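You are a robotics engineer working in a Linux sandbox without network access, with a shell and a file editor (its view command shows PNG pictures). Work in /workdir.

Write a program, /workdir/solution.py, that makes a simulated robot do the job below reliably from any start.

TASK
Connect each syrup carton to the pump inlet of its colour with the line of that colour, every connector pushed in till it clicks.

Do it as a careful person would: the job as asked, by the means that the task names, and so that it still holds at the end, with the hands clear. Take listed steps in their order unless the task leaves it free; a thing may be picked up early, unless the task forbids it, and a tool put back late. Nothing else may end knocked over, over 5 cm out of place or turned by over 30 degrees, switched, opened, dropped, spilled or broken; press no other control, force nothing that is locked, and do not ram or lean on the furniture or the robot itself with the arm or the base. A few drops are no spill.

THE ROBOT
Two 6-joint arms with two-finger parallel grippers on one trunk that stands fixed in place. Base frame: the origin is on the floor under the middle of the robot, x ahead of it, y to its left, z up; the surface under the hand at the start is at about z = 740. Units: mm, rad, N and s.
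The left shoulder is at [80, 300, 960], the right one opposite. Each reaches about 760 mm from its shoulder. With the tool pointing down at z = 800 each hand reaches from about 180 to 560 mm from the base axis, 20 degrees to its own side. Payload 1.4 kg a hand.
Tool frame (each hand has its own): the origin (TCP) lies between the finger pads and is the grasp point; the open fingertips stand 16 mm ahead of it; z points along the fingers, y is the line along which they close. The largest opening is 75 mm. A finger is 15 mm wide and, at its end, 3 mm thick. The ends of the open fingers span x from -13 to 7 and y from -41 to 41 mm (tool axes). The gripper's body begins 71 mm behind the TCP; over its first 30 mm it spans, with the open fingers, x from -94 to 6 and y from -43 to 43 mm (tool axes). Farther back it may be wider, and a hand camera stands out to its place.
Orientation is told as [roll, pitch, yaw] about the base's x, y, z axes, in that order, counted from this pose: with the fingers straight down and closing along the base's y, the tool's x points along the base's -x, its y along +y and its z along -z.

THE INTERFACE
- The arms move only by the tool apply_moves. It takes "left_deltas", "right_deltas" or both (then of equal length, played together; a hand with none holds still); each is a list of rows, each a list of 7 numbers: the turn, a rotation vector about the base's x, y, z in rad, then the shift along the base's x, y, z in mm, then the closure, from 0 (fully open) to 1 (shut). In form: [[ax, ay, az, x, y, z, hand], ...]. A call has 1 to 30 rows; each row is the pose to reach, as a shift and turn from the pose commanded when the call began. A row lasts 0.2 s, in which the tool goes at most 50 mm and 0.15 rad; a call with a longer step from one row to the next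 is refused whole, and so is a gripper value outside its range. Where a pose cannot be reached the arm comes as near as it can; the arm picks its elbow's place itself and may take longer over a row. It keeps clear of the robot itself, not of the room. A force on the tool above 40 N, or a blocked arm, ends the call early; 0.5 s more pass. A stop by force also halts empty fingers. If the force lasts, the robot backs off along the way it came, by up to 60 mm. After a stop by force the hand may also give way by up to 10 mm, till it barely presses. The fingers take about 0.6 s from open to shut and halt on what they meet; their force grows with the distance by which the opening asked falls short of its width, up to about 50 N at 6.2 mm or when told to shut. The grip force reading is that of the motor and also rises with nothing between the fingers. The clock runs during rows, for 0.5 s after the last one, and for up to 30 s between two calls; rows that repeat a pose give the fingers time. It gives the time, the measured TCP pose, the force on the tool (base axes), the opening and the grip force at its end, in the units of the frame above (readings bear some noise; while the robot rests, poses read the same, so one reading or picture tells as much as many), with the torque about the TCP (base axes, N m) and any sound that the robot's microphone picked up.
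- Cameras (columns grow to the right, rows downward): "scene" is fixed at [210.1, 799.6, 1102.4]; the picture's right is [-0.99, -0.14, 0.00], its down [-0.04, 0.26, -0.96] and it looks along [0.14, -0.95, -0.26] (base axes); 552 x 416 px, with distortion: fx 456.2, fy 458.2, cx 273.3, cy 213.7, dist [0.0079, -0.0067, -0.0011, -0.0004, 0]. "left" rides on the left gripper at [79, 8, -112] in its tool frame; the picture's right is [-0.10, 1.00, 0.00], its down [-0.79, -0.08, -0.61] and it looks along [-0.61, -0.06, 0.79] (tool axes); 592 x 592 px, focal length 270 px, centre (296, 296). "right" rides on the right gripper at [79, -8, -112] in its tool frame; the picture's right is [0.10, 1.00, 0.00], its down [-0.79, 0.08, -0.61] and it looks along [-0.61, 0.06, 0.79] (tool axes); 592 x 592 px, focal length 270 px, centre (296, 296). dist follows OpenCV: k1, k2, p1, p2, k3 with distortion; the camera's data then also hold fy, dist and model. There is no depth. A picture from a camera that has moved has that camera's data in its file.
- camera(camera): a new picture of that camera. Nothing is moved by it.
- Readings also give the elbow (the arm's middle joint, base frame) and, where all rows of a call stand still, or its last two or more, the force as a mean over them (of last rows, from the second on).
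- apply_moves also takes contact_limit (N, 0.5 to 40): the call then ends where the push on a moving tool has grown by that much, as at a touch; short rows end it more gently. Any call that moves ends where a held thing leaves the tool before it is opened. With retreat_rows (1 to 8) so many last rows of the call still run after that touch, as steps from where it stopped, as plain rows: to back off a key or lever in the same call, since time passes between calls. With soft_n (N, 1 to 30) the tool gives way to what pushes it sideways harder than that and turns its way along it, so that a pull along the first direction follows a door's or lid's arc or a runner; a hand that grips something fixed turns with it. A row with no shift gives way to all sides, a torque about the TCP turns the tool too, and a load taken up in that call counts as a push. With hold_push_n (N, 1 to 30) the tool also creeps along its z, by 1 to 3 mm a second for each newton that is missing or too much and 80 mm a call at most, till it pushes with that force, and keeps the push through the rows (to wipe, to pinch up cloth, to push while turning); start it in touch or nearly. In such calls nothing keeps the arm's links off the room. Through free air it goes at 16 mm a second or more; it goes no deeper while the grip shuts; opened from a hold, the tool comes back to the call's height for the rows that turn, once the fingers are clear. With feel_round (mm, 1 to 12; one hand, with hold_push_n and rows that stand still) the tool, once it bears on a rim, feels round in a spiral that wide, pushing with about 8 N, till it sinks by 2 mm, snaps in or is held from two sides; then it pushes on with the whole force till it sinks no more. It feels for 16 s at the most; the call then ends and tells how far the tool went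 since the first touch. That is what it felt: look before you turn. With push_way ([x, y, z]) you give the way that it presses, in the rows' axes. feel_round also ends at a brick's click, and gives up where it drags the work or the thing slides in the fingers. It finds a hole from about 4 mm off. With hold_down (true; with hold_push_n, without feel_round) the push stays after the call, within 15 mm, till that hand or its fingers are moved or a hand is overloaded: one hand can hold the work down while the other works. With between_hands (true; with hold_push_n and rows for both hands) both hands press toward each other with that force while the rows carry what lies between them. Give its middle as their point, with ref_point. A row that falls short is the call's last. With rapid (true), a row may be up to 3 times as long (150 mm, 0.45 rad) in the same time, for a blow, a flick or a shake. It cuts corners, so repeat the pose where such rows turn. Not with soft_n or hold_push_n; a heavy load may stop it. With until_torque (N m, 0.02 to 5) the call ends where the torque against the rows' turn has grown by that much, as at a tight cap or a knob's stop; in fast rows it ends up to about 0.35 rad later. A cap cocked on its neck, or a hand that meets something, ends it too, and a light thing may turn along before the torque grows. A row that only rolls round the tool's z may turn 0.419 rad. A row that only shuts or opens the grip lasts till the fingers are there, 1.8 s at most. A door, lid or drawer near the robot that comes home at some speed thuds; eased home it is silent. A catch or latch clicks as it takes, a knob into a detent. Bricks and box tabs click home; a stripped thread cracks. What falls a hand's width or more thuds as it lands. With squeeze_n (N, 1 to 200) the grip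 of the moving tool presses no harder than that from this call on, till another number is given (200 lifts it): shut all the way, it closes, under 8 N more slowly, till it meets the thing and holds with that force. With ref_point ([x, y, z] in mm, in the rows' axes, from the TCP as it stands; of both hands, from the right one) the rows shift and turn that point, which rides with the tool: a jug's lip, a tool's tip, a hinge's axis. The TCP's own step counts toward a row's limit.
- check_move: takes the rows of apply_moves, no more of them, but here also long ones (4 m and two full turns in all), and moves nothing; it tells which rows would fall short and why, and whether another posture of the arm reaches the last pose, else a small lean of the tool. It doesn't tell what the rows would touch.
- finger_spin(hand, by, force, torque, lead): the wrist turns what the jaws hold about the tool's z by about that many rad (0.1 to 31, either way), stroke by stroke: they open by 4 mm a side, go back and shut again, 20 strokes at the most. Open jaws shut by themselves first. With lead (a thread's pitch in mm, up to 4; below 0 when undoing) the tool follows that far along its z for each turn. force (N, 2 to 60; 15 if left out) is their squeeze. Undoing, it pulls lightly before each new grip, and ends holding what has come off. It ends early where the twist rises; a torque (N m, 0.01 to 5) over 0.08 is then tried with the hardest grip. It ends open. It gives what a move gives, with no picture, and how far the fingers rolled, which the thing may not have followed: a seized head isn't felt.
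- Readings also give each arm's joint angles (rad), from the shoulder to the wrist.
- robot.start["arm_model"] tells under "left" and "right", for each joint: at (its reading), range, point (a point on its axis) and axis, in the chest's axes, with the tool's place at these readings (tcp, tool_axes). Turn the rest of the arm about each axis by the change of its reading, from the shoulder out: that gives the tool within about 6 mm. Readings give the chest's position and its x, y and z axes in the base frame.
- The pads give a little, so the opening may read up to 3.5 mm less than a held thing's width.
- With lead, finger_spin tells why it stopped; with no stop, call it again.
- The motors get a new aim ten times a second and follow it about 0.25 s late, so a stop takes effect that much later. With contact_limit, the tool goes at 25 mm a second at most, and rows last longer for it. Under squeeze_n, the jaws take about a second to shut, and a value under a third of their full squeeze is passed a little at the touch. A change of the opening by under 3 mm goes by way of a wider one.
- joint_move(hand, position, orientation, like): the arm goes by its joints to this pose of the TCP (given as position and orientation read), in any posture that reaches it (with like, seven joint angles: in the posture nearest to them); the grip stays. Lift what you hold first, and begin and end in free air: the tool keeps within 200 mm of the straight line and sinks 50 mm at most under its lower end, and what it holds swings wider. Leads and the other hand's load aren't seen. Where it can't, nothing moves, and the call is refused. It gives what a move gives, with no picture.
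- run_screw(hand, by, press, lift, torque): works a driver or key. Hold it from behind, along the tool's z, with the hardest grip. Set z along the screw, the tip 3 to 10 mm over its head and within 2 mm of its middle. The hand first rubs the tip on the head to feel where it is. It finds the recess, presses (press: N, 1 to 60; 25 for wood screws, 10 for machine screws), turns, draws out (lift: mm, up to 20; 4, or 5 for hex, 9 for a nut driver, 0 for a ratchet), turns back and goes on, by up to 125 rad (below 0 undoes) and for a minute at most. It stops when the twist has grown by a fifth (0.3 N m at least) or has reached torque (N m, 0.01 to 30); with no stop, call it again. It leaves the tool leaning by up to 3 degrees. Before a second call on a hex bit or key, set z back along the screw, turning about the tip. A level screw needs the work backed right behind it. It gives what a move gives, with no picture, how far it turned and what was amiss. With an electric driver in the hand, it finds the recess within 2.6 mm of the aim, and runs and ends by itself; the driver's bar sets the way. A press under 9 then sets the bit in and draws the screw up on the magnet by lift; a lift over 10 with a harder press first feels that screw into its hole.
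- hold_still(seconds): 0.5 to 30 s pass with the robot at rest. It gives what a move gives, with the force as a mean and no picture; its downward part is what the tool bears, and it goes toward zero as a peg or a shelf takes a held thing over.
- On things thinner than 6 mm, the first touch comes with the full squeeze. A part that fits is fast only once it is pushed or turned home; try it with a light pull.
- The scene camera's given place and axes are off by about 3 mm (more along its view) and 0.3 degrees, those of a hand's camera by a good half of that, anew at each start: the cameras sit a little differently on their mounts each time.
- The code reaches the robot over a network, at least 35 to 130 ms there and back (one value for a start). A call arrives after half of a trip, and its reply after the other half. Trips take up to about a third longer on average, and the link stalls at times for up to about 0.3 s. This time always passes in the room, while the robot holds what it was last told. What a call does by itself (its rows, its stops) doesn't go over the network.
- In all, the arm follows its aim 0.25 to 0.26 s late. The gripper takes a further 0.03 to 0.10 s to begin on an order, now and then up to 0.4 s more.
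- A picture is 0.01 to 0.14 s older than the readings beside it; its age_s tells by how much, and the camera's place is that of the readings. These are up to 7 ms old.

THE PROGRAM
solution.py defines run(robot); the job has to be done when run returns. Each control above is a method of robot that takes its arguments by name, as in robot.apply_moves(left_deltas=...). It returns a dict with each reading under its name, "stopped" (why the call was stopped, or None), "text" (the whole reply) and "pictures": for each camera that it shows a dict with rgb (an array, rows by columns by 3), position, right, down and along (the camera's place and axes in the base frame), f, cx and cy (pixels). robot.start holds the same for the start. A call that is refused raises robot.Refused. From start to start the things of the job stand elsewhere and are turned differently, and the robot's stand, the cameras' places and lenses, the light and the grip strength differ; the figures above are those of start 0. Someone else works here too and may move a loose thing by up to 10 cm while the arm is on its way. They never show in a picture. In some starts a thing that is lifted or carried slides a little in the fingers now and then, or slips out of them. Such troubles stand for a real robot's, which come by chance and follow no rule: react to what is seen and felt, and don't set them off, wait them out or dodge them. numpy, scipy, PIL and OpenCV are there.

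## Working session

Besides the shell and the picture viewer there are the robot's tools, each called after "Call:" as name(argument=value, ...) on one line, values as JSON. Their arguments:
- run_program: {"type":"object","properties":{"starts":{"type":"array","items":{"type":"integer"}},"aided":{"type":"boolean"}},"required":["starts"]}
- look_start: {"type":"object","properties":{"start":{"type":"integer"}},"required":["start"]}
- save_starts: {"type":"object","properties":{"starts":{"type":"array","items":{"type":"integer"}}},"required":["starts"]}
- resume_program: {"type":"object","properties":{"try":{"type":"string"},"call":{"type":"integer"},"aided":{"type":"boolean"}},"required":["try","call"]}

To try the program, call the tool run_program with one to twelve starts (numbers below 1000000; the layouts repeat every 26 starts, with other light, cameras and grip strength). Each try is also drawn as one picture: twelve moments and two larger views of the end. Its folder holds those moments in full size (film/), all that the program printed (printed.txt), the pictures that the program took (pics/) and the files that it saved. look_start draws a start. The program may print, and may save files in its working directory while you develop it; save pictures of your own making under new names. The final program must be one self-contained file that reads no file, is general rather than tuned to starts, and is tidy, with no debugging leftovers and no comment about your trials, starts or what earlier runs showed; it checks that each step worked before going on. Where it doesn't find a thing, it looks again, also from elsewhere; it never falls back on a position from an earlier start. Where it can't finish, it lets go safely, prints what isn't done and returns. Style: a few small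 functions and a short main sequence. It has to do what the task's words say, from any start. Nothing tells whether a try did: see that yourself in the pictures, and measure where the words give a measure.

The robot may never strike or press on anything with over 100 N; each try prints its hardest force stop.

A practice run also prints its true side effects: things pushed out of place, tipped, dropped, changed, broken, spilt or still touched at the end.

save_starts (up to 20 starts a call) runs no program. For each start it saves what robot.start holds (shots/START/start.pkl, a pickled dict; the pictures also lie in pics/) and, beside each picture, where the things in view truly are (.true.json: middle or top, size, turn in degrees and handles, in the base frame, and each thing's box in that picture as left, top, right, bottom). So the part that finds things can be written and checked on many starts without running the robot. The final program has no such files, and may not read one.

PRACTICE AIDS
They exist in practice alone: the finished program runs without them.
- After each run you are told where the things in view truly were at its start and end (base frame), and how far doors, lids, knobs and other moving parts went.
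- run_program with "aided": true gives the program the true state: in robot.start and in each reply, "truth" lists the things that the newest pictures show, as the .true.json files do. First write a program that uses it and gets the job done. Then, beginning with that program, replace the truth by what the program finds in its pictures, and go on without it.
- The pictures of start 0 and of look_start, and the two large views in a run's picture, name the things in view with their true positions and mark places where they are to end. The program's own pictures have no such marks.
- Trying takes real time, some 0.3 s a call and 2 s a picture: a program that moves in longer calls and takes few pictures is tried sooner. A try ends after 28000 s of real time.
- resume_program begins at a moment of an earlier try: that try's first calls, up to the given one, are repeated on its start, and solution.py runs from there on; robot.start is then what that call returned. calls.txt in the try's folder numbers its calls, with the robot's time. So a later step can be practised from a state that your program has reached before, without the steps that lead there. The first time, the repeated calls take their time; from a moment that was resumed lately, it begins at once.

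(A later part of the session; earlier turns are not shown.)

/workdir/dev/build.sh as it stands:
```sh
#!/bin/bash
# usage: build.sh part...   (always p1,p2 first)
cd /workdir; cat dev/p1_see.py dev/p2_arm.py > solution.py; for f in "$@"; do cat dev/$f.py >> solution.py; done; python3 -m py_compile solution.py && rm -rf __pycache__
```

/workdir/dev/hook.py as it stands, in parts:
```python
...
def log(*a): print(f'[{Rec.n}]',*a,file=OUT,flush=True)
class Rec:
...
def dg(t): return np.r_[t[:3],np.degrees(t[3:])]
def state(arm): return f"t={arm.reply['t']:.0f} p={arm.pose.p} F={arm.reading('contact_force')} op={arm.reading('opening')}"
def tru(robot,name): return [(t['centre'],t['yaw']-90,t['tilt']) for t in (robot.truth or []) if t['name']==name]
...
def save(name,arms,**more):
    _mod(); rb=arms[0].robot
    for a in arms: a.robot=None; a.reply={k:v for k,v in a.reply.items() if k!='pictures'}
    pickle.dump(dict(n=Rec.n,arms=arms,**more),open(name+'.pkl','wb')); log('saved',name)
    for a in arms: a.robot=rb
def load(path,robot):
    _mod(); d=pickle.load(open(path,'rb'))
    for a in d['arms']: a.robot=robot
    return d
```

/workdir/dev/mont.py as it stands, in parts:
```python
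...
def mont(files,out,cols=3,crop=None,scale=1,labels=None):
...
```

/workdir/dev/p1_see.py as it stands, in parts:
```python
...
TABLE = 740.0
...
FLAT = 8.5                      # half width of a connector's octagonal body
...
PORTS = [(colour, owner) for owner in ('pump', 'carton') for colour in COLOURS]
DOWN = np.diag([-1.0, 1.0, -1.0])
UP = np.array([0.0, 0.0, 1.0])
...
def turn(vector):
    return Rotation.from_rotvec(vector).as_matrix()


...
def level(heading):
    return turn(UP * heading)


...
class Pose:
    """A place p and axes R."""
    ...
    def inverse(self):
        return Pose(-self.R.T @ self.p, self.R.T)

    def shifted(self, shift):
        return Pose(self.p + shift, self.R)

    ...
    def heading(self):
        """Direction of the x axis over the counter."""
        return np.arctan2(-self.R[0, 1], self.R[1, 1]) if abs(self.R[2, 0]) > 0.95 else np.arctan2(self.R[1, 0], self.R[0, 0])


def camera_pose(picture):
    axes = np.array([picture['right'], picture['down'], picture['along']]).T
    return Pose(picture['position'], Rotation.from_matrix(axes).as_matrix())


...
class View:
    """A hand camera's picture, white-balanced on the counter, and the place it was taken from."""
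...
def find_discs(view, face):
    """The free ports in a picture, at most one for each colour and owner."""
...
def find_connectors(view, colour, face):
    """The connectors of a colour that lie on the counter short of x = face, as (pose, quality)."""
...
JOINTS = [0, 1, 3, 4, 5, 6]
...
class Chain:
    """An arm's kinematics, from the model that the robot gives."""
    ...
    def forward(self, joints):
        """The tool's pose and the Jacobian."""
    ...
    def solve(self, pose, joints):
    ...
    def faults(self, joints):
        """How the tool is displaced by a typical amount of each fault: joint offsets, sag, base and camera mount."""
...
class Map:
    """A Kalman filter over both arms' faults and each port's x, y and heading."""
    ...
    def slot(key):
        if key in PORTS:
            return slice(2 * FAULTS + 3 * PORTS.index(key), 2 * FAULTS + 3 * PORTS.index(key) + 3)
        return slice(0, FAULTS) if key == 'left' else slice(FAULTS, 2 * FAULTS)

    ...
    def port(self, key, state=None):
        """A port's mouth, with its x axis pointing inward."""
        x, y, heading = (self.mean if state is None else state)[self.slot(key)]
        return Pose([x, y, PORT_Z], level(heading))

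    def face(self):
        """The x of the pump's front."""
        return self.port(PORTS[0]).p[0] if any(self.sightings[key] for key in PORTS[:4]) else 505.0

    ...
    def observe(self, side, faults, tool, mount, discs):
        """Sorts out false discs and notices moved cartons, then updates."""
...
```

View /workdir/v/lay.png

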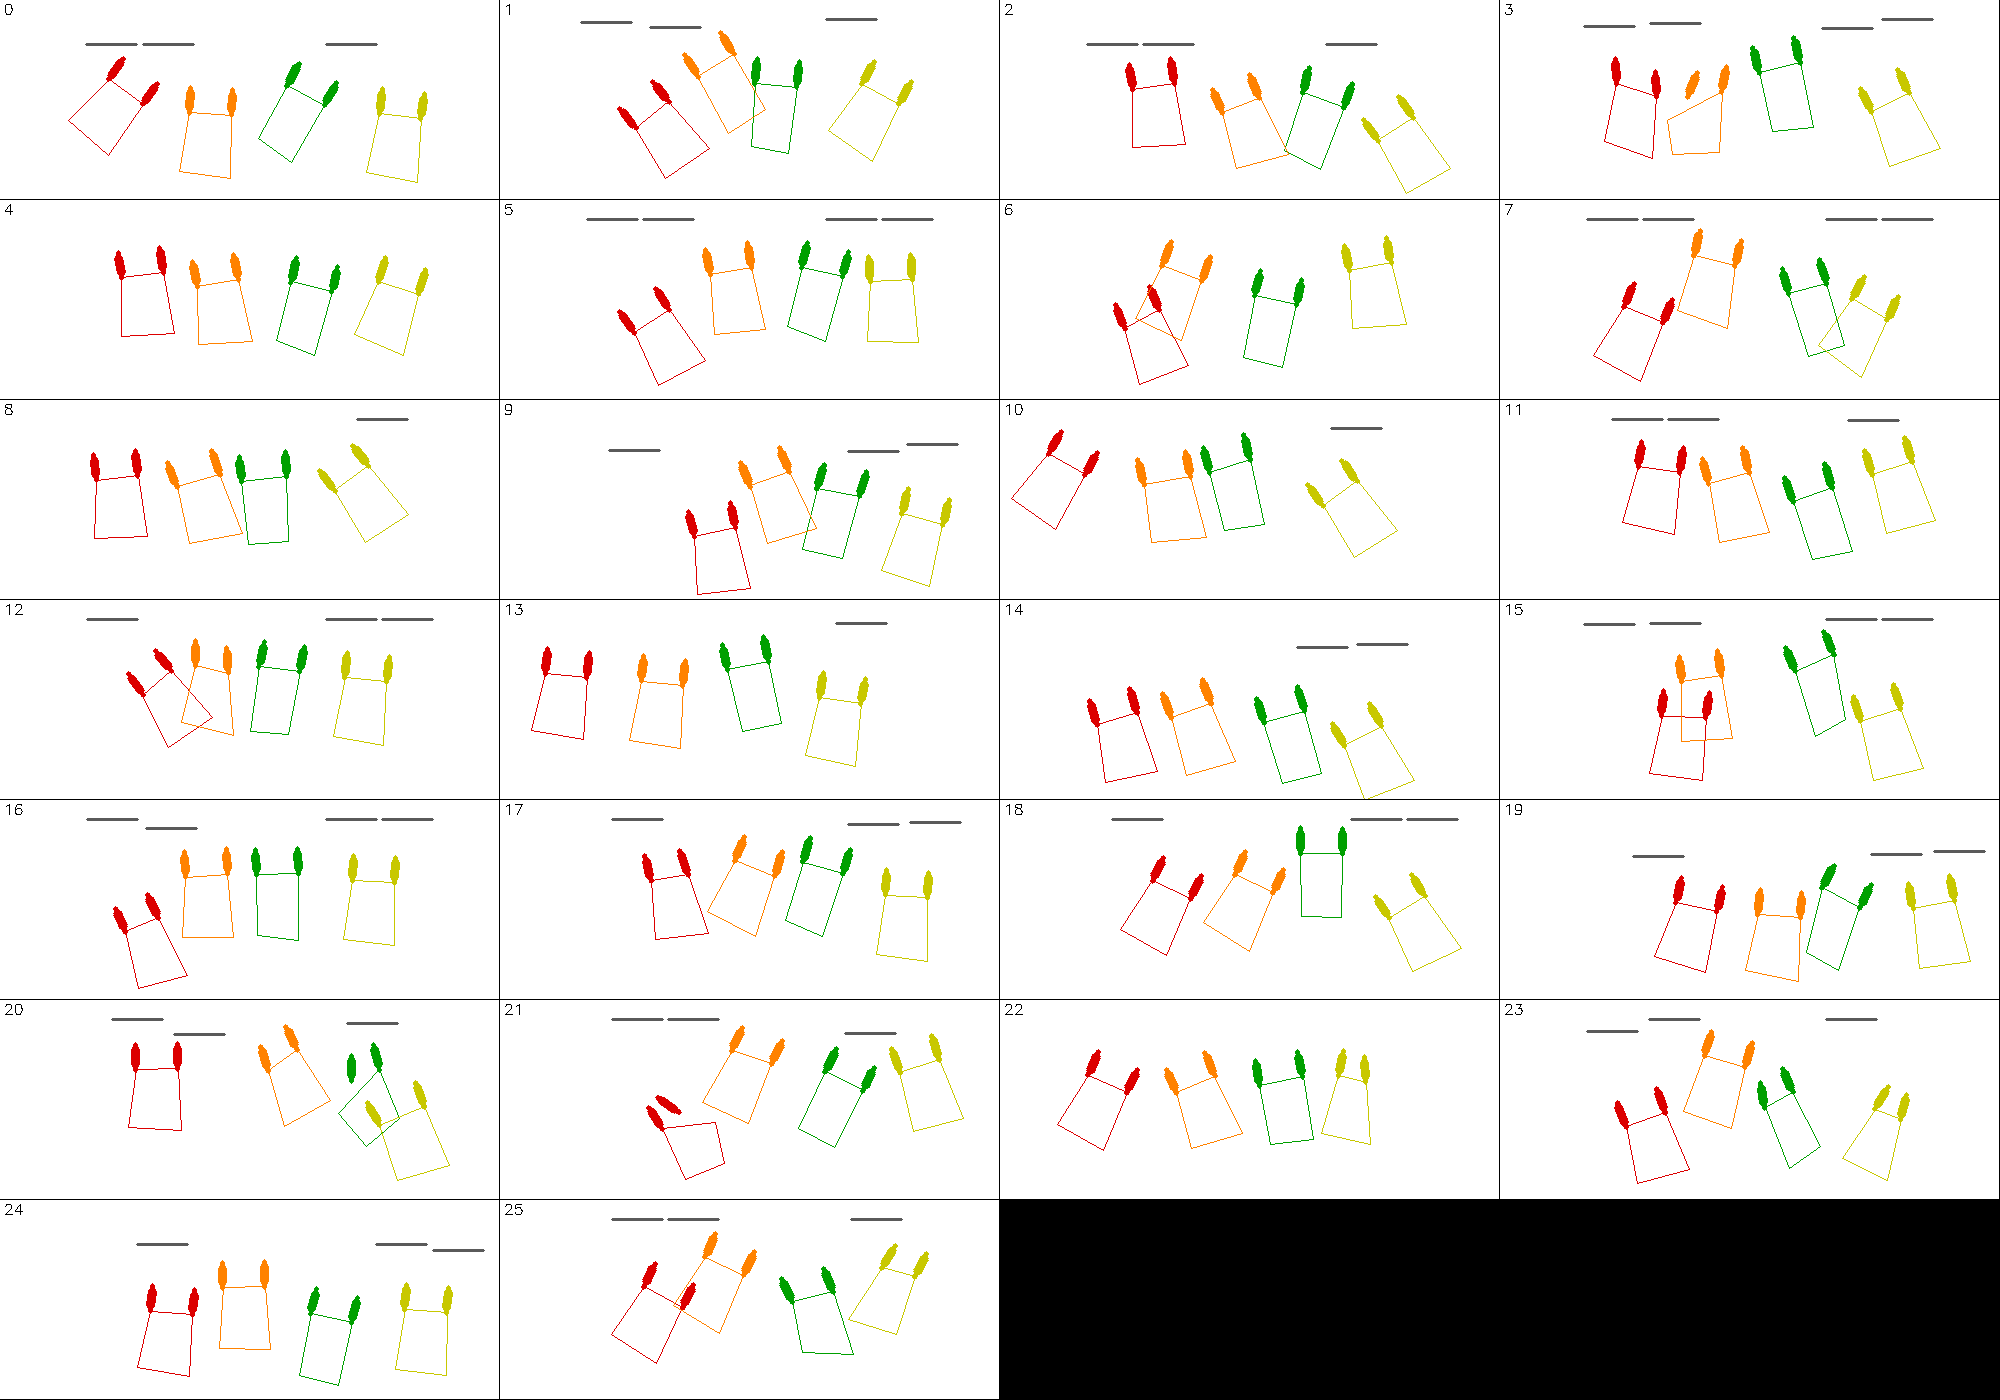

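```bash
cd /workdir; cp dev/p2_arm.py dev/p2_old.py; cat > dev/p2_arm.py <<'EOF'


# ---------------------------------------------------------------- the arms

TILT = np.radians(45)           # the hand leans forward: its body clears the cartons, its camera the counter
STIFFNESS = np.array([80, 80, 80, 10, 10, 10]) * 1e3    # of each joint, N mm per rad
FRICTION = np.array([9, 28, 20, 19, 19, 14]) * 1e-3     # by how much a moving joint trails its command, rad


def hand_axes(heading, tilt=TILT):
    return level(heading) @ turn([0, -tilt, 0]) @ DOWN


def read_pose(reply, side):
    axes = Rotation.from_euler('xyz', reply[side + '_orientation']).as_matrix() @ DOWN
    return Pose(reply[side + '_position'], axes)


def between(start, end, step=40.0, swing=0.12):
    """Evenly spaced poses after start, up to end."""
    twist = end - start
    count = int(max(1, np.ceil(np.linalg.norm(twist[:3]) / step), np.ceil(np.linalg.norm(twist[3:]) / swing)))
    return [start + twist * k / count for k in range(1, count + 1)]


class Arm:
    """One arm, moved and read in the frame of the map."""

    def __init__(self, robot, side, world):
        self.robot, self.side, self.world = robot, side, world
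        self.sign = 1 if side == 'left' else -1
        self.chain, self.reply = Chain(robot.start, side), robot.start
        self.aim = read_pose(robot.start, side)
        self.mount = self.aim.inverse() @ camera_pose(robot.start['pictures'][side])
        self.lag, self.way = np.array([-FRICTION, FRICTION]), np.zeros(6)
        self.closure, self.white = 0.0, None

    def reading(self, name):
        return np.array(self.reply[f'{self.side}_{name}'])

    @property
    def joints(self):
        return self.reading('joint angles')[JOINTS]

    def error(self, joints):
        return self.chain.faults(joints) @ self.world.mean[self.world.slot(self.side)]

    @property
    def pose(self):
        return self.chain.forward(self.joints)[0] + self.error(self.joints)

    def joints_for(self, pose, near=None):
        joints = self.joints if near is None else near
        for _ in range(3):
            joints = self.chain.solve(pose + -self.error(joints), joints)
        return joints

    def room(self, pose):
        """How far, in rad, the joints stay from their stops at a pose; below zero if it is out of reach."""
        joints = self.chain.home
        for point in between(self.chain.tool, pose, 120, 0.4):
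            joints = self.chain.solve(point, joints)
        joints = self.joints_for(pose, joints)
        if np.linalg.norm(self.chain.forward(joints)[0] + self.error(joints) - pose) > 1:
            return -1.0
        return min((joints - self.chain.limits[:, 0]).min(), (self.chain.limits[:, 1] - joints).min())

    def send(self, commands, **options):
        """Commands the joint angles row by row; gives False if the robot stopped early."""
        aims = []
        for joints in commands:
            aims += between(aims[-1] if aims else self.aim, self.chain.forward(joints)[0], 48, 0.145)
        self.heard = ''
        for first in range(0, len(aims), 30):
            rows = [[*map(float, np.roll(aim - self.aim, 3)), self.closure] for aim in aims[first:first + 30]]
            self.reply = self.robot.apply_moves(**{self.side + '_deltas': rows}, **options)
            self.heard += ''.join(line for line in self.reply['text'].splitlines() if line.startswith('heard'))
            if self.reply['stopped']:
                self.aim = read_pose(self.reply, self.side)
                return False
            self.aim = aims[first:first + 30][-1]
        return True

    def trail(self, way):
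        """By how much the joints trail their command while each moves that way, from -1 to 1."""
        return self.lag.mean(0) + way * (self.lag[1] - self.lag[0]) / 2

    def lean(self, force, point):
        """The change of command by which a point of the tool presses with that force."""
        tool, jacobian = self.chain.forward(self.joints)
        return jacobian.T @ np.r_[force, np.cross(tool.R @ point, force)] / STIFFNESS

    def follow(self, path, learn=True):
        """Leads the joints along a path, making up for their friction, and learns that friction."""
        commands, runs, last = [], np.zeros(6), self.joints
        for joints in path:
            step, last = joints - last, joints
            self.way = np.clip(self.way + step / 0.002, -1, 1)
            runs = np.where(runs * step < 0, step, runs + step)
            commands.append(joints + self.trail(self.way))
        arrived = self.send(commands + commands[-1:])
        if arrived and learn:
            for joint in np.nonzero(np.abs(runs) > 0.012)[0]:
                self.lag[int(runs[joint] > 0), joint] += 0.6 * np.clip(last[joint] - self.joints[joint], -0.015, 0.015)
            self.lag = np.clip(self.lag, [-2.2 * FRICTION, 0 * FRICTION], [0 * FRICTION, 2.2 * FRICTION])
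        return arrived

    def route(self, *poses, step=40.0):
        path, start = [self.joints], self.pose
        for pose in poses:
            for point in between(start, pose, step):
                path.append(self.joints_for(point, path[-1]))
            start = pose
        return path[1:]

    def go(self, *poses, step=40.0, learn=True):
        return self.follow(self.route(*poses, step=step), learn)

    def settle(self, pose, onward, tolerance=2.0):
        """Comes to rest close to a pose, by short run-ups of all joints in the onward direction."""
        joints = self.joints_for(pose)
        run_up = 0.02 * np.sign(self.joints_for(pose.shifted(onward), joints) - joints)
        path = self.route(pose)[:-1]
        for _ in range(3):
            self.follow(path + [joints - run_up, joints - run_up, joints - run_up / 2, joints])
            log('   settle', dg(self.pose - pose))  #D
            if np.linalg.norm(self.pose.p - pose.p) < tolerance:
                break
            path = []

    def grip(self, opening):
        self.closure = float(np.clip(1 - opening / 75, 0, 1))
        self.reply = self.robot.apply_moves(**{self.side + '_deltas': [[0, 0, 0, 0, 0, 0, self.closure]] * 2})

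    def look(self):
        """Takes a picture, improves the map with the ports in it, and gives it as a View."""
        picture = self.robot.camera(camera=self.side)['pictures'][self.side]
        tool, joints = self.chain.forward(self.joints)[0], self.joints
        view = View(picture, self.pose @ self.mount, self.white)
        if self.white is None:
            self.white = view.white
        view.discs = find_discs(view, self.world.face())
        view.pose = self.world.observe(self.side, self.chain.faults(joints), tool, self.mount, view.discs)
        view.tool = view.pose @ self.mount.inverse()
        seen(self, view, picture)  #D
        return view
EOF
cat >> dev/hook.py <<'EOF'
VIEWS=[]
def seen(arm,view,picture):
    VIEWS.append(dict(n=Rec.n,side=arm.side,rgb=picture['rgb'],f=picture['f'],cx=picture['cx'],cy=picture['cy'],p=view.pose.p,R=view.pose.R,tp=view.tool.p,tR=view.tool.R,white=view.white,truth=arm.robot.truth,opening=float(arm.reading('opening')),face=arm.world.face(),held=None if getattr(arm,'held',None) is None else (arm.held.p,arm.held.R),colour=getattr(arm,'colour',None)))
    cv2.imwrite(f'v{Rec.n:03d}.jpg',picture['rgb'][...,::-1],[1,92]) if False else None
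_dump=dump
def dump():
    _dump()
    for v in VIEWS: v['rgb']=cv2.imencode('.png',v['rgb'])[1]
    pickle.dump(VIEWS,open('views.pkl','wb'))
EOF
cat > dev/exp8.py <<'EOF'
GAP = 36.0
def park(a): a.go(Pose([300,a.sign*400,1000],hand_axes(0,.3)))
def grasp_pose(c,up=0,tilt=TILT): return Pose([*(c.p-level(c.heading)[:,0]*12)[:2],TABLE+17.5+up],hand_axes(c.heading,tilt))
def pick(a,c):
    a.closure=1-GAP/75
    a.go(grasp_pose(c,60)); a.look()
    a.settle(grasp_pose(c,24),-UP,2.5)
    path=a.route(grasp_pose(c,-1),step=8); a.follow(path,False); log('down',dg(a.pose-grasp_pose(c)),a.reading('contact_force'))
    a.send([path[-1]+a.trail(a.way)+a.lean([0,0,-2],np.array([7,0,16]))]*2); log('touch',dg(a.pose-grasp_pose(c)),a.reading('contact_force'))
    a.grip(0); log('shut',dg(a.pose-grasp_pose(c)),state(a))
    t=a.pose; h=np.arctan2(-t.R[0,1],t.R[1,1]); u=level(h)[:,0]
    a.held=t.inverse()@Pose([*(t.p+u*((c.p-t.p)@u))[:2],TABLE+FLAT],level(h)); log('held',a.held.p)
    a.go(grasp_pose(c,60),step=15); a.look()
def run(robot):
    robot=Rec(robot); W=Map(); R,L=arms=[Arm(robot,s,W) for s in('right','left')]
    try:
        for a in arms: park(a)
        for a in (L,R):
            for x,y,z,t,h in [(330,230,950,.45,0),(350,-20,880,.65,.3),(380,150,830,.78,-.3)]:
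                g=Pose([x,a.sign*y,z],hand_axes(a.sign*h,t)); a.go(g); e=dg(a.pose-g); v=a.look(); log(len(v.discs),e)
            if a is L: park(a)
        a=R; a.go(Pose([380,W.port(PORTS[0]).p[1]+40,900],hand_axes(0,.5))); v=a.look()
        cs=find_connectors(v,'orange',W.face()); log([(c.p,np.degrees(c.heading),q) for c,q in cs],W.face())
        c=min(cs,key=lambda c:c[0].p[1])[0]; pick(a,c); save('s1',arms)
        for z in (880,960,1040,1120):
            a.go(Pose([380,c.p[1],z],hand_axes(0))); robot.camera(camera='scene'); log(state(a),tru(robot,'orange connector'))
        a.go(Pose([380,-300,1120],hand_axes(0))); robot.camera(camera='scene'); log(state(a),tru(robot,'orange connector'))
        for z in (1040,960,880,820):
            a.go(Pose([420,-200,z],hand_axes(0))); robot.camera(camera='scene'); log(state(a),tru(robot,'orange connector'))
    finally: dump()
EOF
dev/build.sh hook exp8
```

```text
(no output)
```

Call:
run_program(starts=[0], aided=true)

```text
start 0: the program ran to its end; ended at 47 s after 43 calls; force stops 0; side effects: orange line a is still touched; picture: runs/013_start0/film.png
truly, at the start (base frame, mm): red syrup line middle [322.0, 296.0, 744.0]; red connector middle [432.0, 268.0, 748.0], turned 54.0 degrees; red connector middle [382.0, 200.0, 748.0], turned 54.0 degrees; green syrup line middle [308.0, -74.0, 744.0]; green connector middle [421.0, -86.0, 748.0], turned 62.0 degrees; green connector middle [382.0, -161.0, 748.0], turned 62.0 degrees; orange syrup line middle [262.0, 85.0, 744.0]; orange connector middle [365.0, 36.0, 748.0], turned 86.0 degrees; orange connector middle [370.0, 120.0, 748.0], turned 86.0 degrees; yellow syrup line middle [257.0, -291.0, 744.0]; yellow connector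 middle [357.0, -345.0, 748.0], turned 83.0 degrees; yellow connector middle [367.0, -262.0, 748.0], turned 83.0 degrees; cranberry syrup carton middle [551.0, 278.0, 820.0], turned -91.0 degrees; orange syrup carton middle [552.0, -203.0, 820.0], turned -90.0 degrees; napkin caddy middle [417.0, 482.0, 758.0], turned -90.0 degrees; lime syrup carton middle [552.0, 163.0, 820.0], turned -90.0 degrees
truly, at the end (base frame, mm): red syrup line middle [322.0, 296.0, 744.0]; red connector middle [432.0, 268.0, 748.0], turned 54.0 degrees; red connector middle [382.0, 200.0, 748.0], turned 54.0 degrees; green syrup line middle [308.0, -74.0, 744.0]; green connector middle [421.0, -86.0, 748.0], turned 62.0 degrees; green connector middle [382.0, -161.0, 748.0], turned 62.0 degrees; orange syrup line middle [325.0, -165.0, 791.0]; orange connector middle [434.0, -202.0, 811.0], turned 90.0 degrees; orange connector middle [312.0, -226.0, 752.0], turned -4.0 degrees; yellow syrup line middle [257.0, -291.0, 744.0]; yellow connector middle [357.0, -345.0, 748.0], turned 83.0 degrees; yellow connector middle [367.0, -262.0, 748.0], turned 83.0 degrees; orange syrup carton middle [552.0, -203.0, 820.0], turned -90.0 degrees; tonic syrup carton middle [552.0, -315.0, 820.0], turned -90.0 degrees; napkin caddy middle [417.0, 482.0, 758.0], turned -90.0 degrees; valve piston middle [377.0, -522.0, 768.0], turned 90.0 degrees
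```

```bash
cd /workdir; cat runs/013_start0/dev.txt; ls runs/013_start0/pics | grep scene.png
```

```text
[4] 6 [ 3.2 -2.7 -5.5  0.1  1.2 -0.6]
[6] 7 [-2.4 -0.7 -0.6  0.1  0.1 -0.7]
[8] 6 [-6.8  2.1 -6.1  0.4  1.   0.1]
[11] 6 [ 1.8  0.4 -5.7 -0.6  1.1  0.6]
[13] 7 [-2.2  2.2 -1.5  0.1  0.4  0.6]
[15] 7 [-1.2 -3.9  3.2 -0.1  0.1 -1. ]
[17] [(array([359.8,  40.6, 748.7]), np.float64(-3.7335300496230746), np.float64(0.975609756097561)), (array([365.6, 125.1, 748.2]), np.float64(-3.546896238360095), np.float64(0.7631578947368421))] 479.66887038904883
[20]    settle [ 0.2  0.1  0.2  0.4 -0.2 -0.2]
[21] down [-0.1 -1.  -1.5 -0.6  0.1  0.2] [-0.2 -2.   5.2]
[22] touch [-0.  -1.1 -1.7 -0.6  0.1  0.4] [ 0.1 -0.2  6.4]
[23] shut [-0.5  1.6 -1.9 -0.2 -0.2  0.6] t=30 p=[347.3  43.  755.6] F=[-1.1 -2.1  5.5] op=15.6
[23] held [-3.9  0.  13.9]
[25] saved s1
[27] t=33 p=[379.2  44.2 889.1] F=[-0.5 -0.7 -2.7] op=15.6 [([391.0, 40.0, 879.0], 1.0, 90), ([375.0, 127.0, 750.0], 24.0, 83)]
[29] t=35 p=[378.8  43.4 964.9] F=[-0.2 -1.7 -2.9] op=15.6 [([391.0, 39.0, 954.0], 1.0, 90), ([362.0, 119.0, 754.0], 73.0, 67)]
[31] t=36 p=[ 380.5   42.7 1040. ] F=[-3.2 -6.2 -4.3] op=15.6 [([393.0, 38.0, 1029.0], 0.0, 90), ([289.0, 79.0, 765.0], -262.0, 24)]
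[33] t=38 p=[ 378.2   40.5 1122.4] F=[-2.4 -2.  -1.1] op=15.6 [([391.0, 38.0, 1116.0], 1.0, 91), ([284.0, 75.0, 797.0], -223.0, 11)]
[35] t=40 p=[ 378.2 -300.9 1117.8] F=[4.7 1.7 5.7] op=15.6 [([390.0, -303.0, 1109.0], 0.0, 90), ([272.0, -328.0, 786.0], -212.0, 4)]
[37] t=42 p=[ 421.4 -200.3 1032.6] F=[ 0.5 -1.   3. ] op=15.6 [([434.0, -205.0, 1023.0], 0.0, 89), ([306.0, -241.0, 771.0], 77.0, 25)]
[39] t=44 p=[ 419.2 -200.1  956.4] F=[ 0.1 -0.5  2.6] op=15.6 [([432.0, -205.0, 947.0], -1.0, 89), ([305.0, -230.0, 766.0], 20.0, 45)]
[41] t=45 p=[ 417.5 -198.7  879. ] F=[0.8 0.4 1.8] op=15.6 [([432.0, -202.0, 872.0], 1.0, 89), ([310.0, -228.0, 756.0], -40.0, 66)]
[43] t=47 p=[ 418.8 -200.1  817. ] F=[1.  1.2 1.9] op=15.6 [([434.0, -202.0, 811.0], 0.0, 90), ([312.0, -226.0, 752.0], -94.0, 81)]
000_scene.png
032_scene.png
034_scene.png
036_scene.png
038_scene.png
040_scene.png
042_scene.png
044_scene.png
046_scene.png
048_scene.png
```

```bash
cd /workdir; python3 -c "
import sys; sys.path.insert(0,'dev')
from mont import *
p='runs/013_start0/pics/'
mont([p+'%03d_scene.png'%k for k in range(32,50,2)],'v/a.png',cols=3)"
```

```text
(no output)
```

View /workdir/v/a.png

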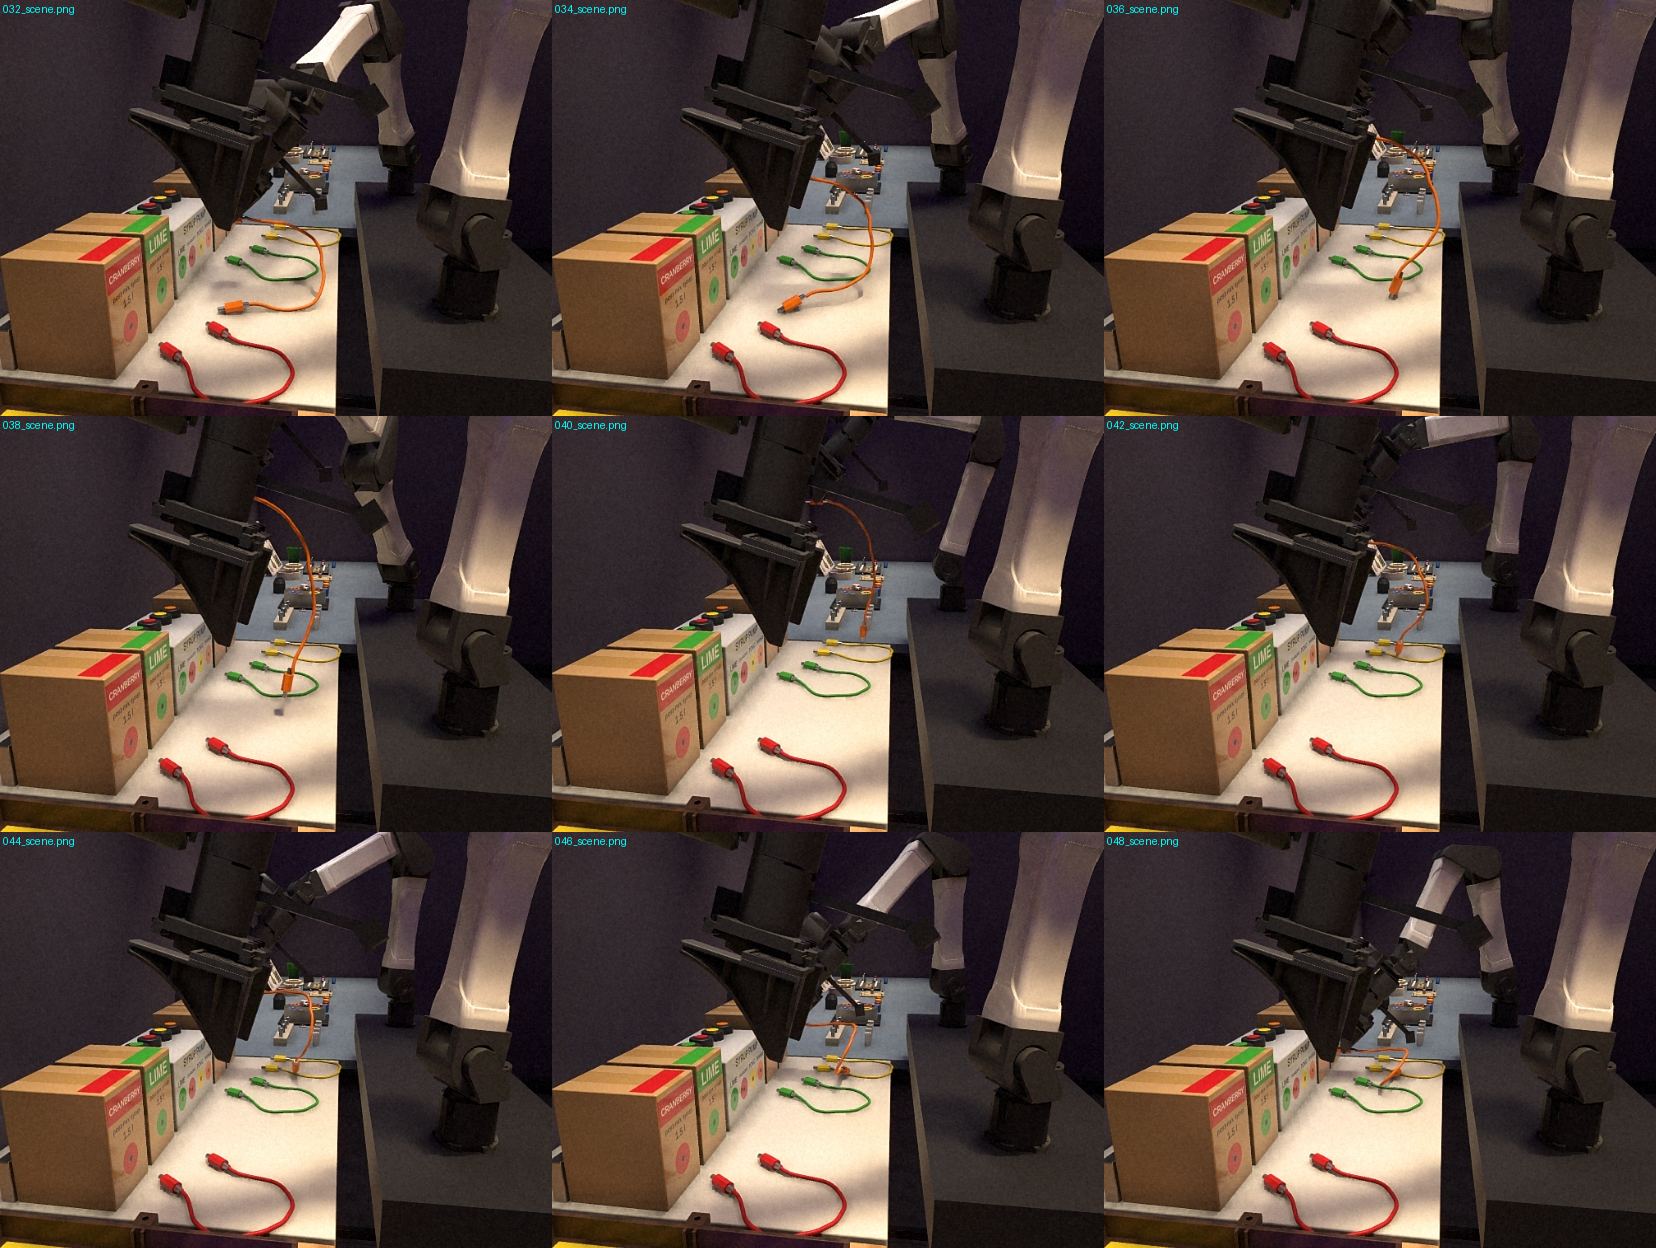

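```bash
cd /workdir
cat > dev/exp9.py <<'EOF'
def run(robot):
    robot=Rec(robot); d=load('/workdir/runs/013_start0/s1.pkl',robot); R,L=arms=d['arms']; W=R.world; a=R
    P=lambda x,y,z,h=0: Pose([x,y,z],hand_axes(h))
    def show(tag): robot.camera(camera='scene'); log(tag,a.pose.p,tru(robot,'orange connector')[1:])
    try:
        y=20
        for name,path,step in [('A',[P(500,y+70,1070),P(440,y+40,960),P(370,y,860),P(370,y,810)],25),
                          ('B',[P(500,y+40,1070),P(380,y+20,960),P(340,y,860),P(370,y,810)],25),
                          ('C',[P(500,y+100,1070),P(430,y+30,980),P(370,y-30,880),P(370,y,810)],25),
                          ('D',[P(480,y+70,1070),P(360,y+40,1000),P(340,y,880),P(370,y,810)],25)]:
            a.go(P(400,y+20,900),P(430,y+50,1140),step=30); a.go(path[0].shifted([0,0,70]),step=20); robot.hold_still(seconds=2); show(name+' hang')
            a.go(*path,step=step); show(name+' down')
            a.go(P(440,y,802),step=20); show(name+' port')
    finally: dump()
EOF
dev/build.sh hook exp9
```

```text
(no output)
```

Call:
resume_program(try="runs/013_start0", call=25, aided=true)

```text
start 0: the program ran to its end; ended at 93 s after 32 calls; force stops 0; side effects: orange line a is still touched; picture: runs/014_start0/film.png
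truly, at the start (base frame, mm): red syrup line middle [322.0, 296.0, 744.0]; red connector middle [432.0, 268.0, 748.0], turned 54.0 degrees; red connector middle [382.0, 200.0, 748.0], turned 54.0 degrees; green syrup line middle [308.0, -74.0, 744.0]; green connector middle [421.0, -86.0, 748.0], turned 62.0 degrees; green connector middle [382.0, -161.0, 748.0], turned 62.0 degrees; orange syrup line middle [262.0, 85.0, 744.0]; orange connector middle [365.0, 36.0, 748.0], turned 86.0 degrees; orange connector middle [370.0, 120.0, 748.0], turned 86.0 degrees; yellow syrup line middle [257.0, -291.0, 744.0]; yellow connector middle [357.0, -345.0, 748.0], turned 83.0 degrees; yellow connector middle [367.0, -262.0, 748.0], turned 83.0 degrees; cranberry syrup carton middle [551.0, 278.0, 820.0], turned -91.0 degrees; orange syrup carton middle [552.0, -203.0, 820.0], turned -90.0 degrees; napkin caddy middle [417.0, 482.0, 758.0], turned -90.0 degrees; lime syrup carton middle [552.0, 163.0, 820.0], turned -90.0 degrees
truly, at the end (base frame, mm): red syrup line middle [322.0, 296.0, 744.0]; red connector middle [432.0, 268.0, 748.0], turned 54.0 degrees; red connector middle [382.0, 200.0, 748.0], turned 54.0 degrees; green syrup line middle [308.0, -74.0, 744.0]; green connector middle [421.0, -86.0, 748.0], turned 62.0 degrees; green connector middle [382.0, -161.0, 748.0], turned 62.0 degrees; orange syrup line middle [316.0, 39.0, 761.0]; orange connector middle [450.0, 11.0, 793.0], turned 90.0 degrees; orange connector middle [377.0, 144.0, 749.0], turned 124.0 degrees; yellow syrup line middle [257.0, -291.0, 744.0]; yellow connector middle [357.0, -345.0, 748.0], turned 83.0 degrees; yellow connector middle [367.0, -262.0, 748.0], turned 83.0 degrees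; lime syrup carton middle [552.0, 163.0, 820.0], turned -90.0 degrees; orange syrup carton middle [552.0, -203.0, 820.0], turned -90.0 degrees; napkin caddy middle [417.0, 482.0, 758.0], turned -90.0 degrees; cranberry syrup carton middle [551.0, 278.0, 820.0], turned -91.0 degrees
```

```bash
cd /workdir; cat runs/014_start0/dev.txt; python3 -c "
import sys,glob; sys.path.insert(0,'dev')
from mont import *
mont(sorted(glob.glob('runs/014_start0/pics/*scene.png'))[-12:],'v/a.png',cols=6,crop=(120,120,380,400),scale=1.2)"
```

```text
[4] A hang [ 451.8   37.5 1082.1] [([357.0, 64.0, 766.0], -232.0, 13)]
[6] A down [368.   13.1 801. ] [([393.0, 117.0, 749.0], 14.0, 89)]
[8] A port [442.4  24.  807.4] [([402.0, 131.0, 749.0], 21.0, 88)]
[12] B hang [ 459.5   16.7 1091.2] [([375.0, 45.0, 767.0], -229.0, 12)]
[14] B down [367.7  16.8 802.5] [([373.0, 98.0, 749.0], 8.0, 89)]
[16] B port [440.4  22.9 805.5] [([392.0, 131.0, 749.0], 25.0, 89)]
[20] C hang [ 443.7   50.1 1073.4] [([350.0, 96.0, 766.0], -230.0, 20)]
[22] C down [368.9  19.8 807.8] [([380.0, 100.0, 749.0], 8.0, 89)]
[24] C port [440.5  18.2 802.5] [([401.0, 126.0, 749.0], 22.0, 90)]
[28] D hang [ 438.2   42.  1084.4] [([343.0, 86.0, 766.0], -229.0, 13)]
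[30] D down [369.5  21.9 811.4] [([351.0, 109.0, 749.0], 15.0, 88)]
[32] D port [437.2  13.7 801.2] [([377.0, 144.0, 749.0], 34.0, 90)]
```

View /workdir/v/a.png

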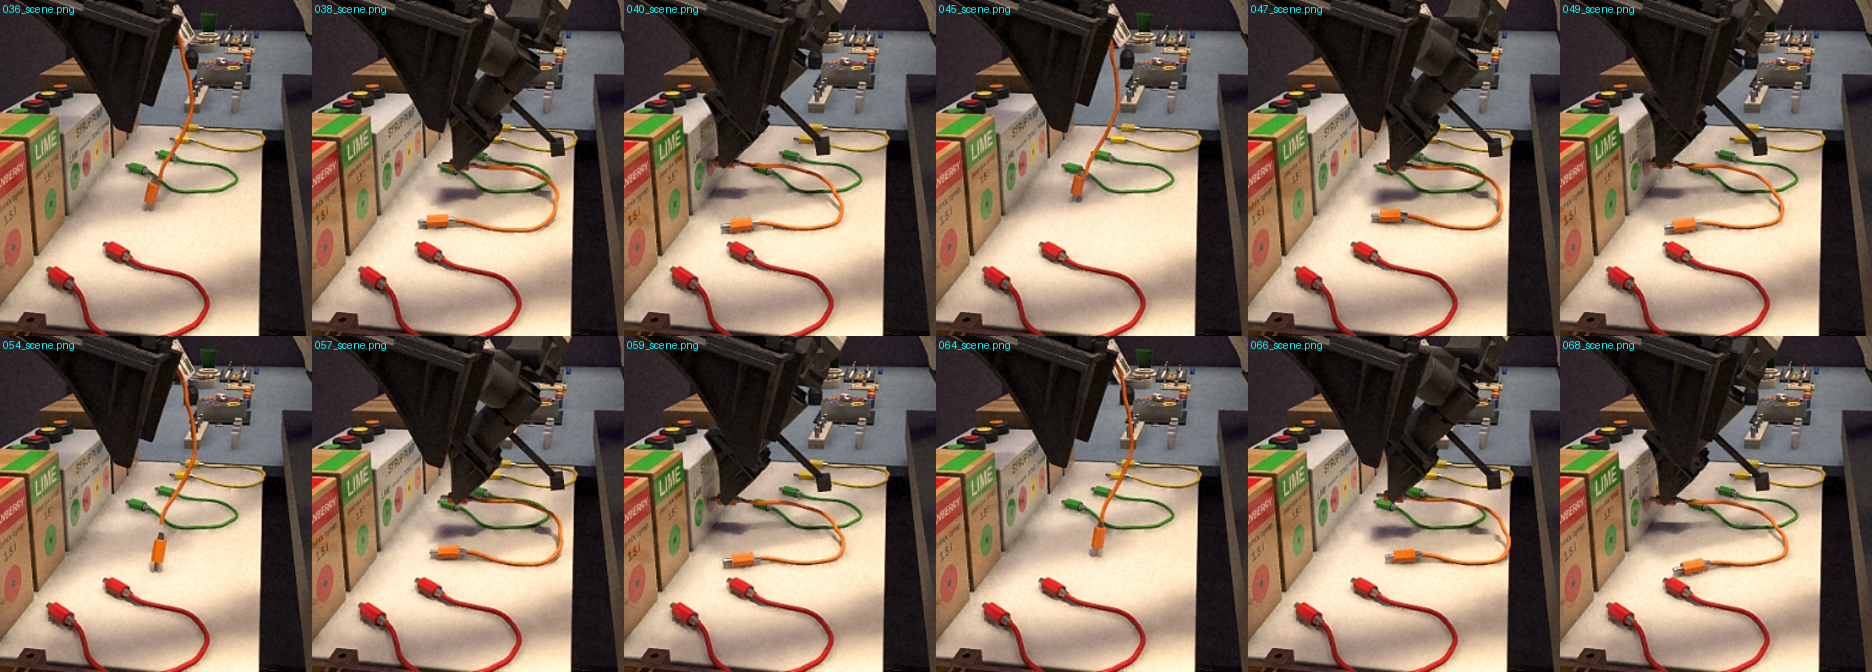

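```bash
cd /workdir
cat > dev/t9.py <<'EOF'
import pickle; exec(open('dev/p1_see.py').read()); exec(open('dev/p2_arm.py').read())
np.set_printoptions(precision=2,suppress=True,linewidth=220)
class Rb: start=pickle.load(open('shots/0/start.pkl','rb'))
a=Arm(Rb,'right',Map())
print('max x at z, heading0 tilt45, y=-450..150')
for z in (1090,1130,1160):
    print(z,[max([x for x in range(300,600,10) if a.room(Pose([x,y,z],hand_axes(0)))>.15] or [0]) for y in range(-450,151,100)])
print('heading range at table, rows x, cols y=-450..250')
for x in (300,330,360,400,450,500):
    r=[]
    for y in range(-450,251,100):
        h=[h for h in range(-170,181,10) if a.room(Pose([x,y,757],hand_axes(np.radians(h))))>.08]
        gaps=[(b,c) for b,c in zip(h,h[1:]) if c-b>10]
        r.append(f'{h[0]}..{h[-1]}'+(f'!{gaps[0]}' if gaps else '') if h else '-')
    print(x,r)
print('port room'); 
for x in (456,506): print(x,np.array([a.room(Pose([x,y,800],hand_axes(0))) for y in range(-450,351,100)]))
EOF
python3 dev/t9.py
```

```text
max x at z, heading0 tilt45, y=-450..150
1090 [580, 590, 590, 580, 530, 410, 0]
1130 [540, 570, 570, 540, 470, 0, 0]
1160 [500, 530, 530, 500, 0, 0, 0]
heading range at table, rows x, cols y=-450..250
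300 ['-120..50', '-90..70!(-40, 20)', '-70..90!(-20, 40)', '-50..120', '-40..130', '-40..150', '-20..150', '10..120']
330 ['-120..60', '-100..70', '-70..90', '-60..120', '-50..130', '-40..140', '-20..140', '10..110']
360 ['-110..60', '-100..80', '-80..100', '-60..110', '-50..130', '-40..140', '-20..130', '20..110']
400 ['-110..70', '-100..80', '-80..100', '-70..110', '-50..130', '-50..140', '-20..120', '30..90']
450 ['-110..70', '-100..80', '-80..100', '-70..110', '-60..120', '-40..120', '-10..110', '50..60']
500 ['-110..70', '-100..80', '-80..100', '-70..110', '-60..120', '-30..110', '0..90', '-']
port room
456 [ 0.81  0.66  0.66  0.81  1.08  0.98  0.81 -1.   -1.  ]
506 [ 1.02  0.88  0.88  1.02  1.12  1.02 -1.   -1.   -1.  ]
```

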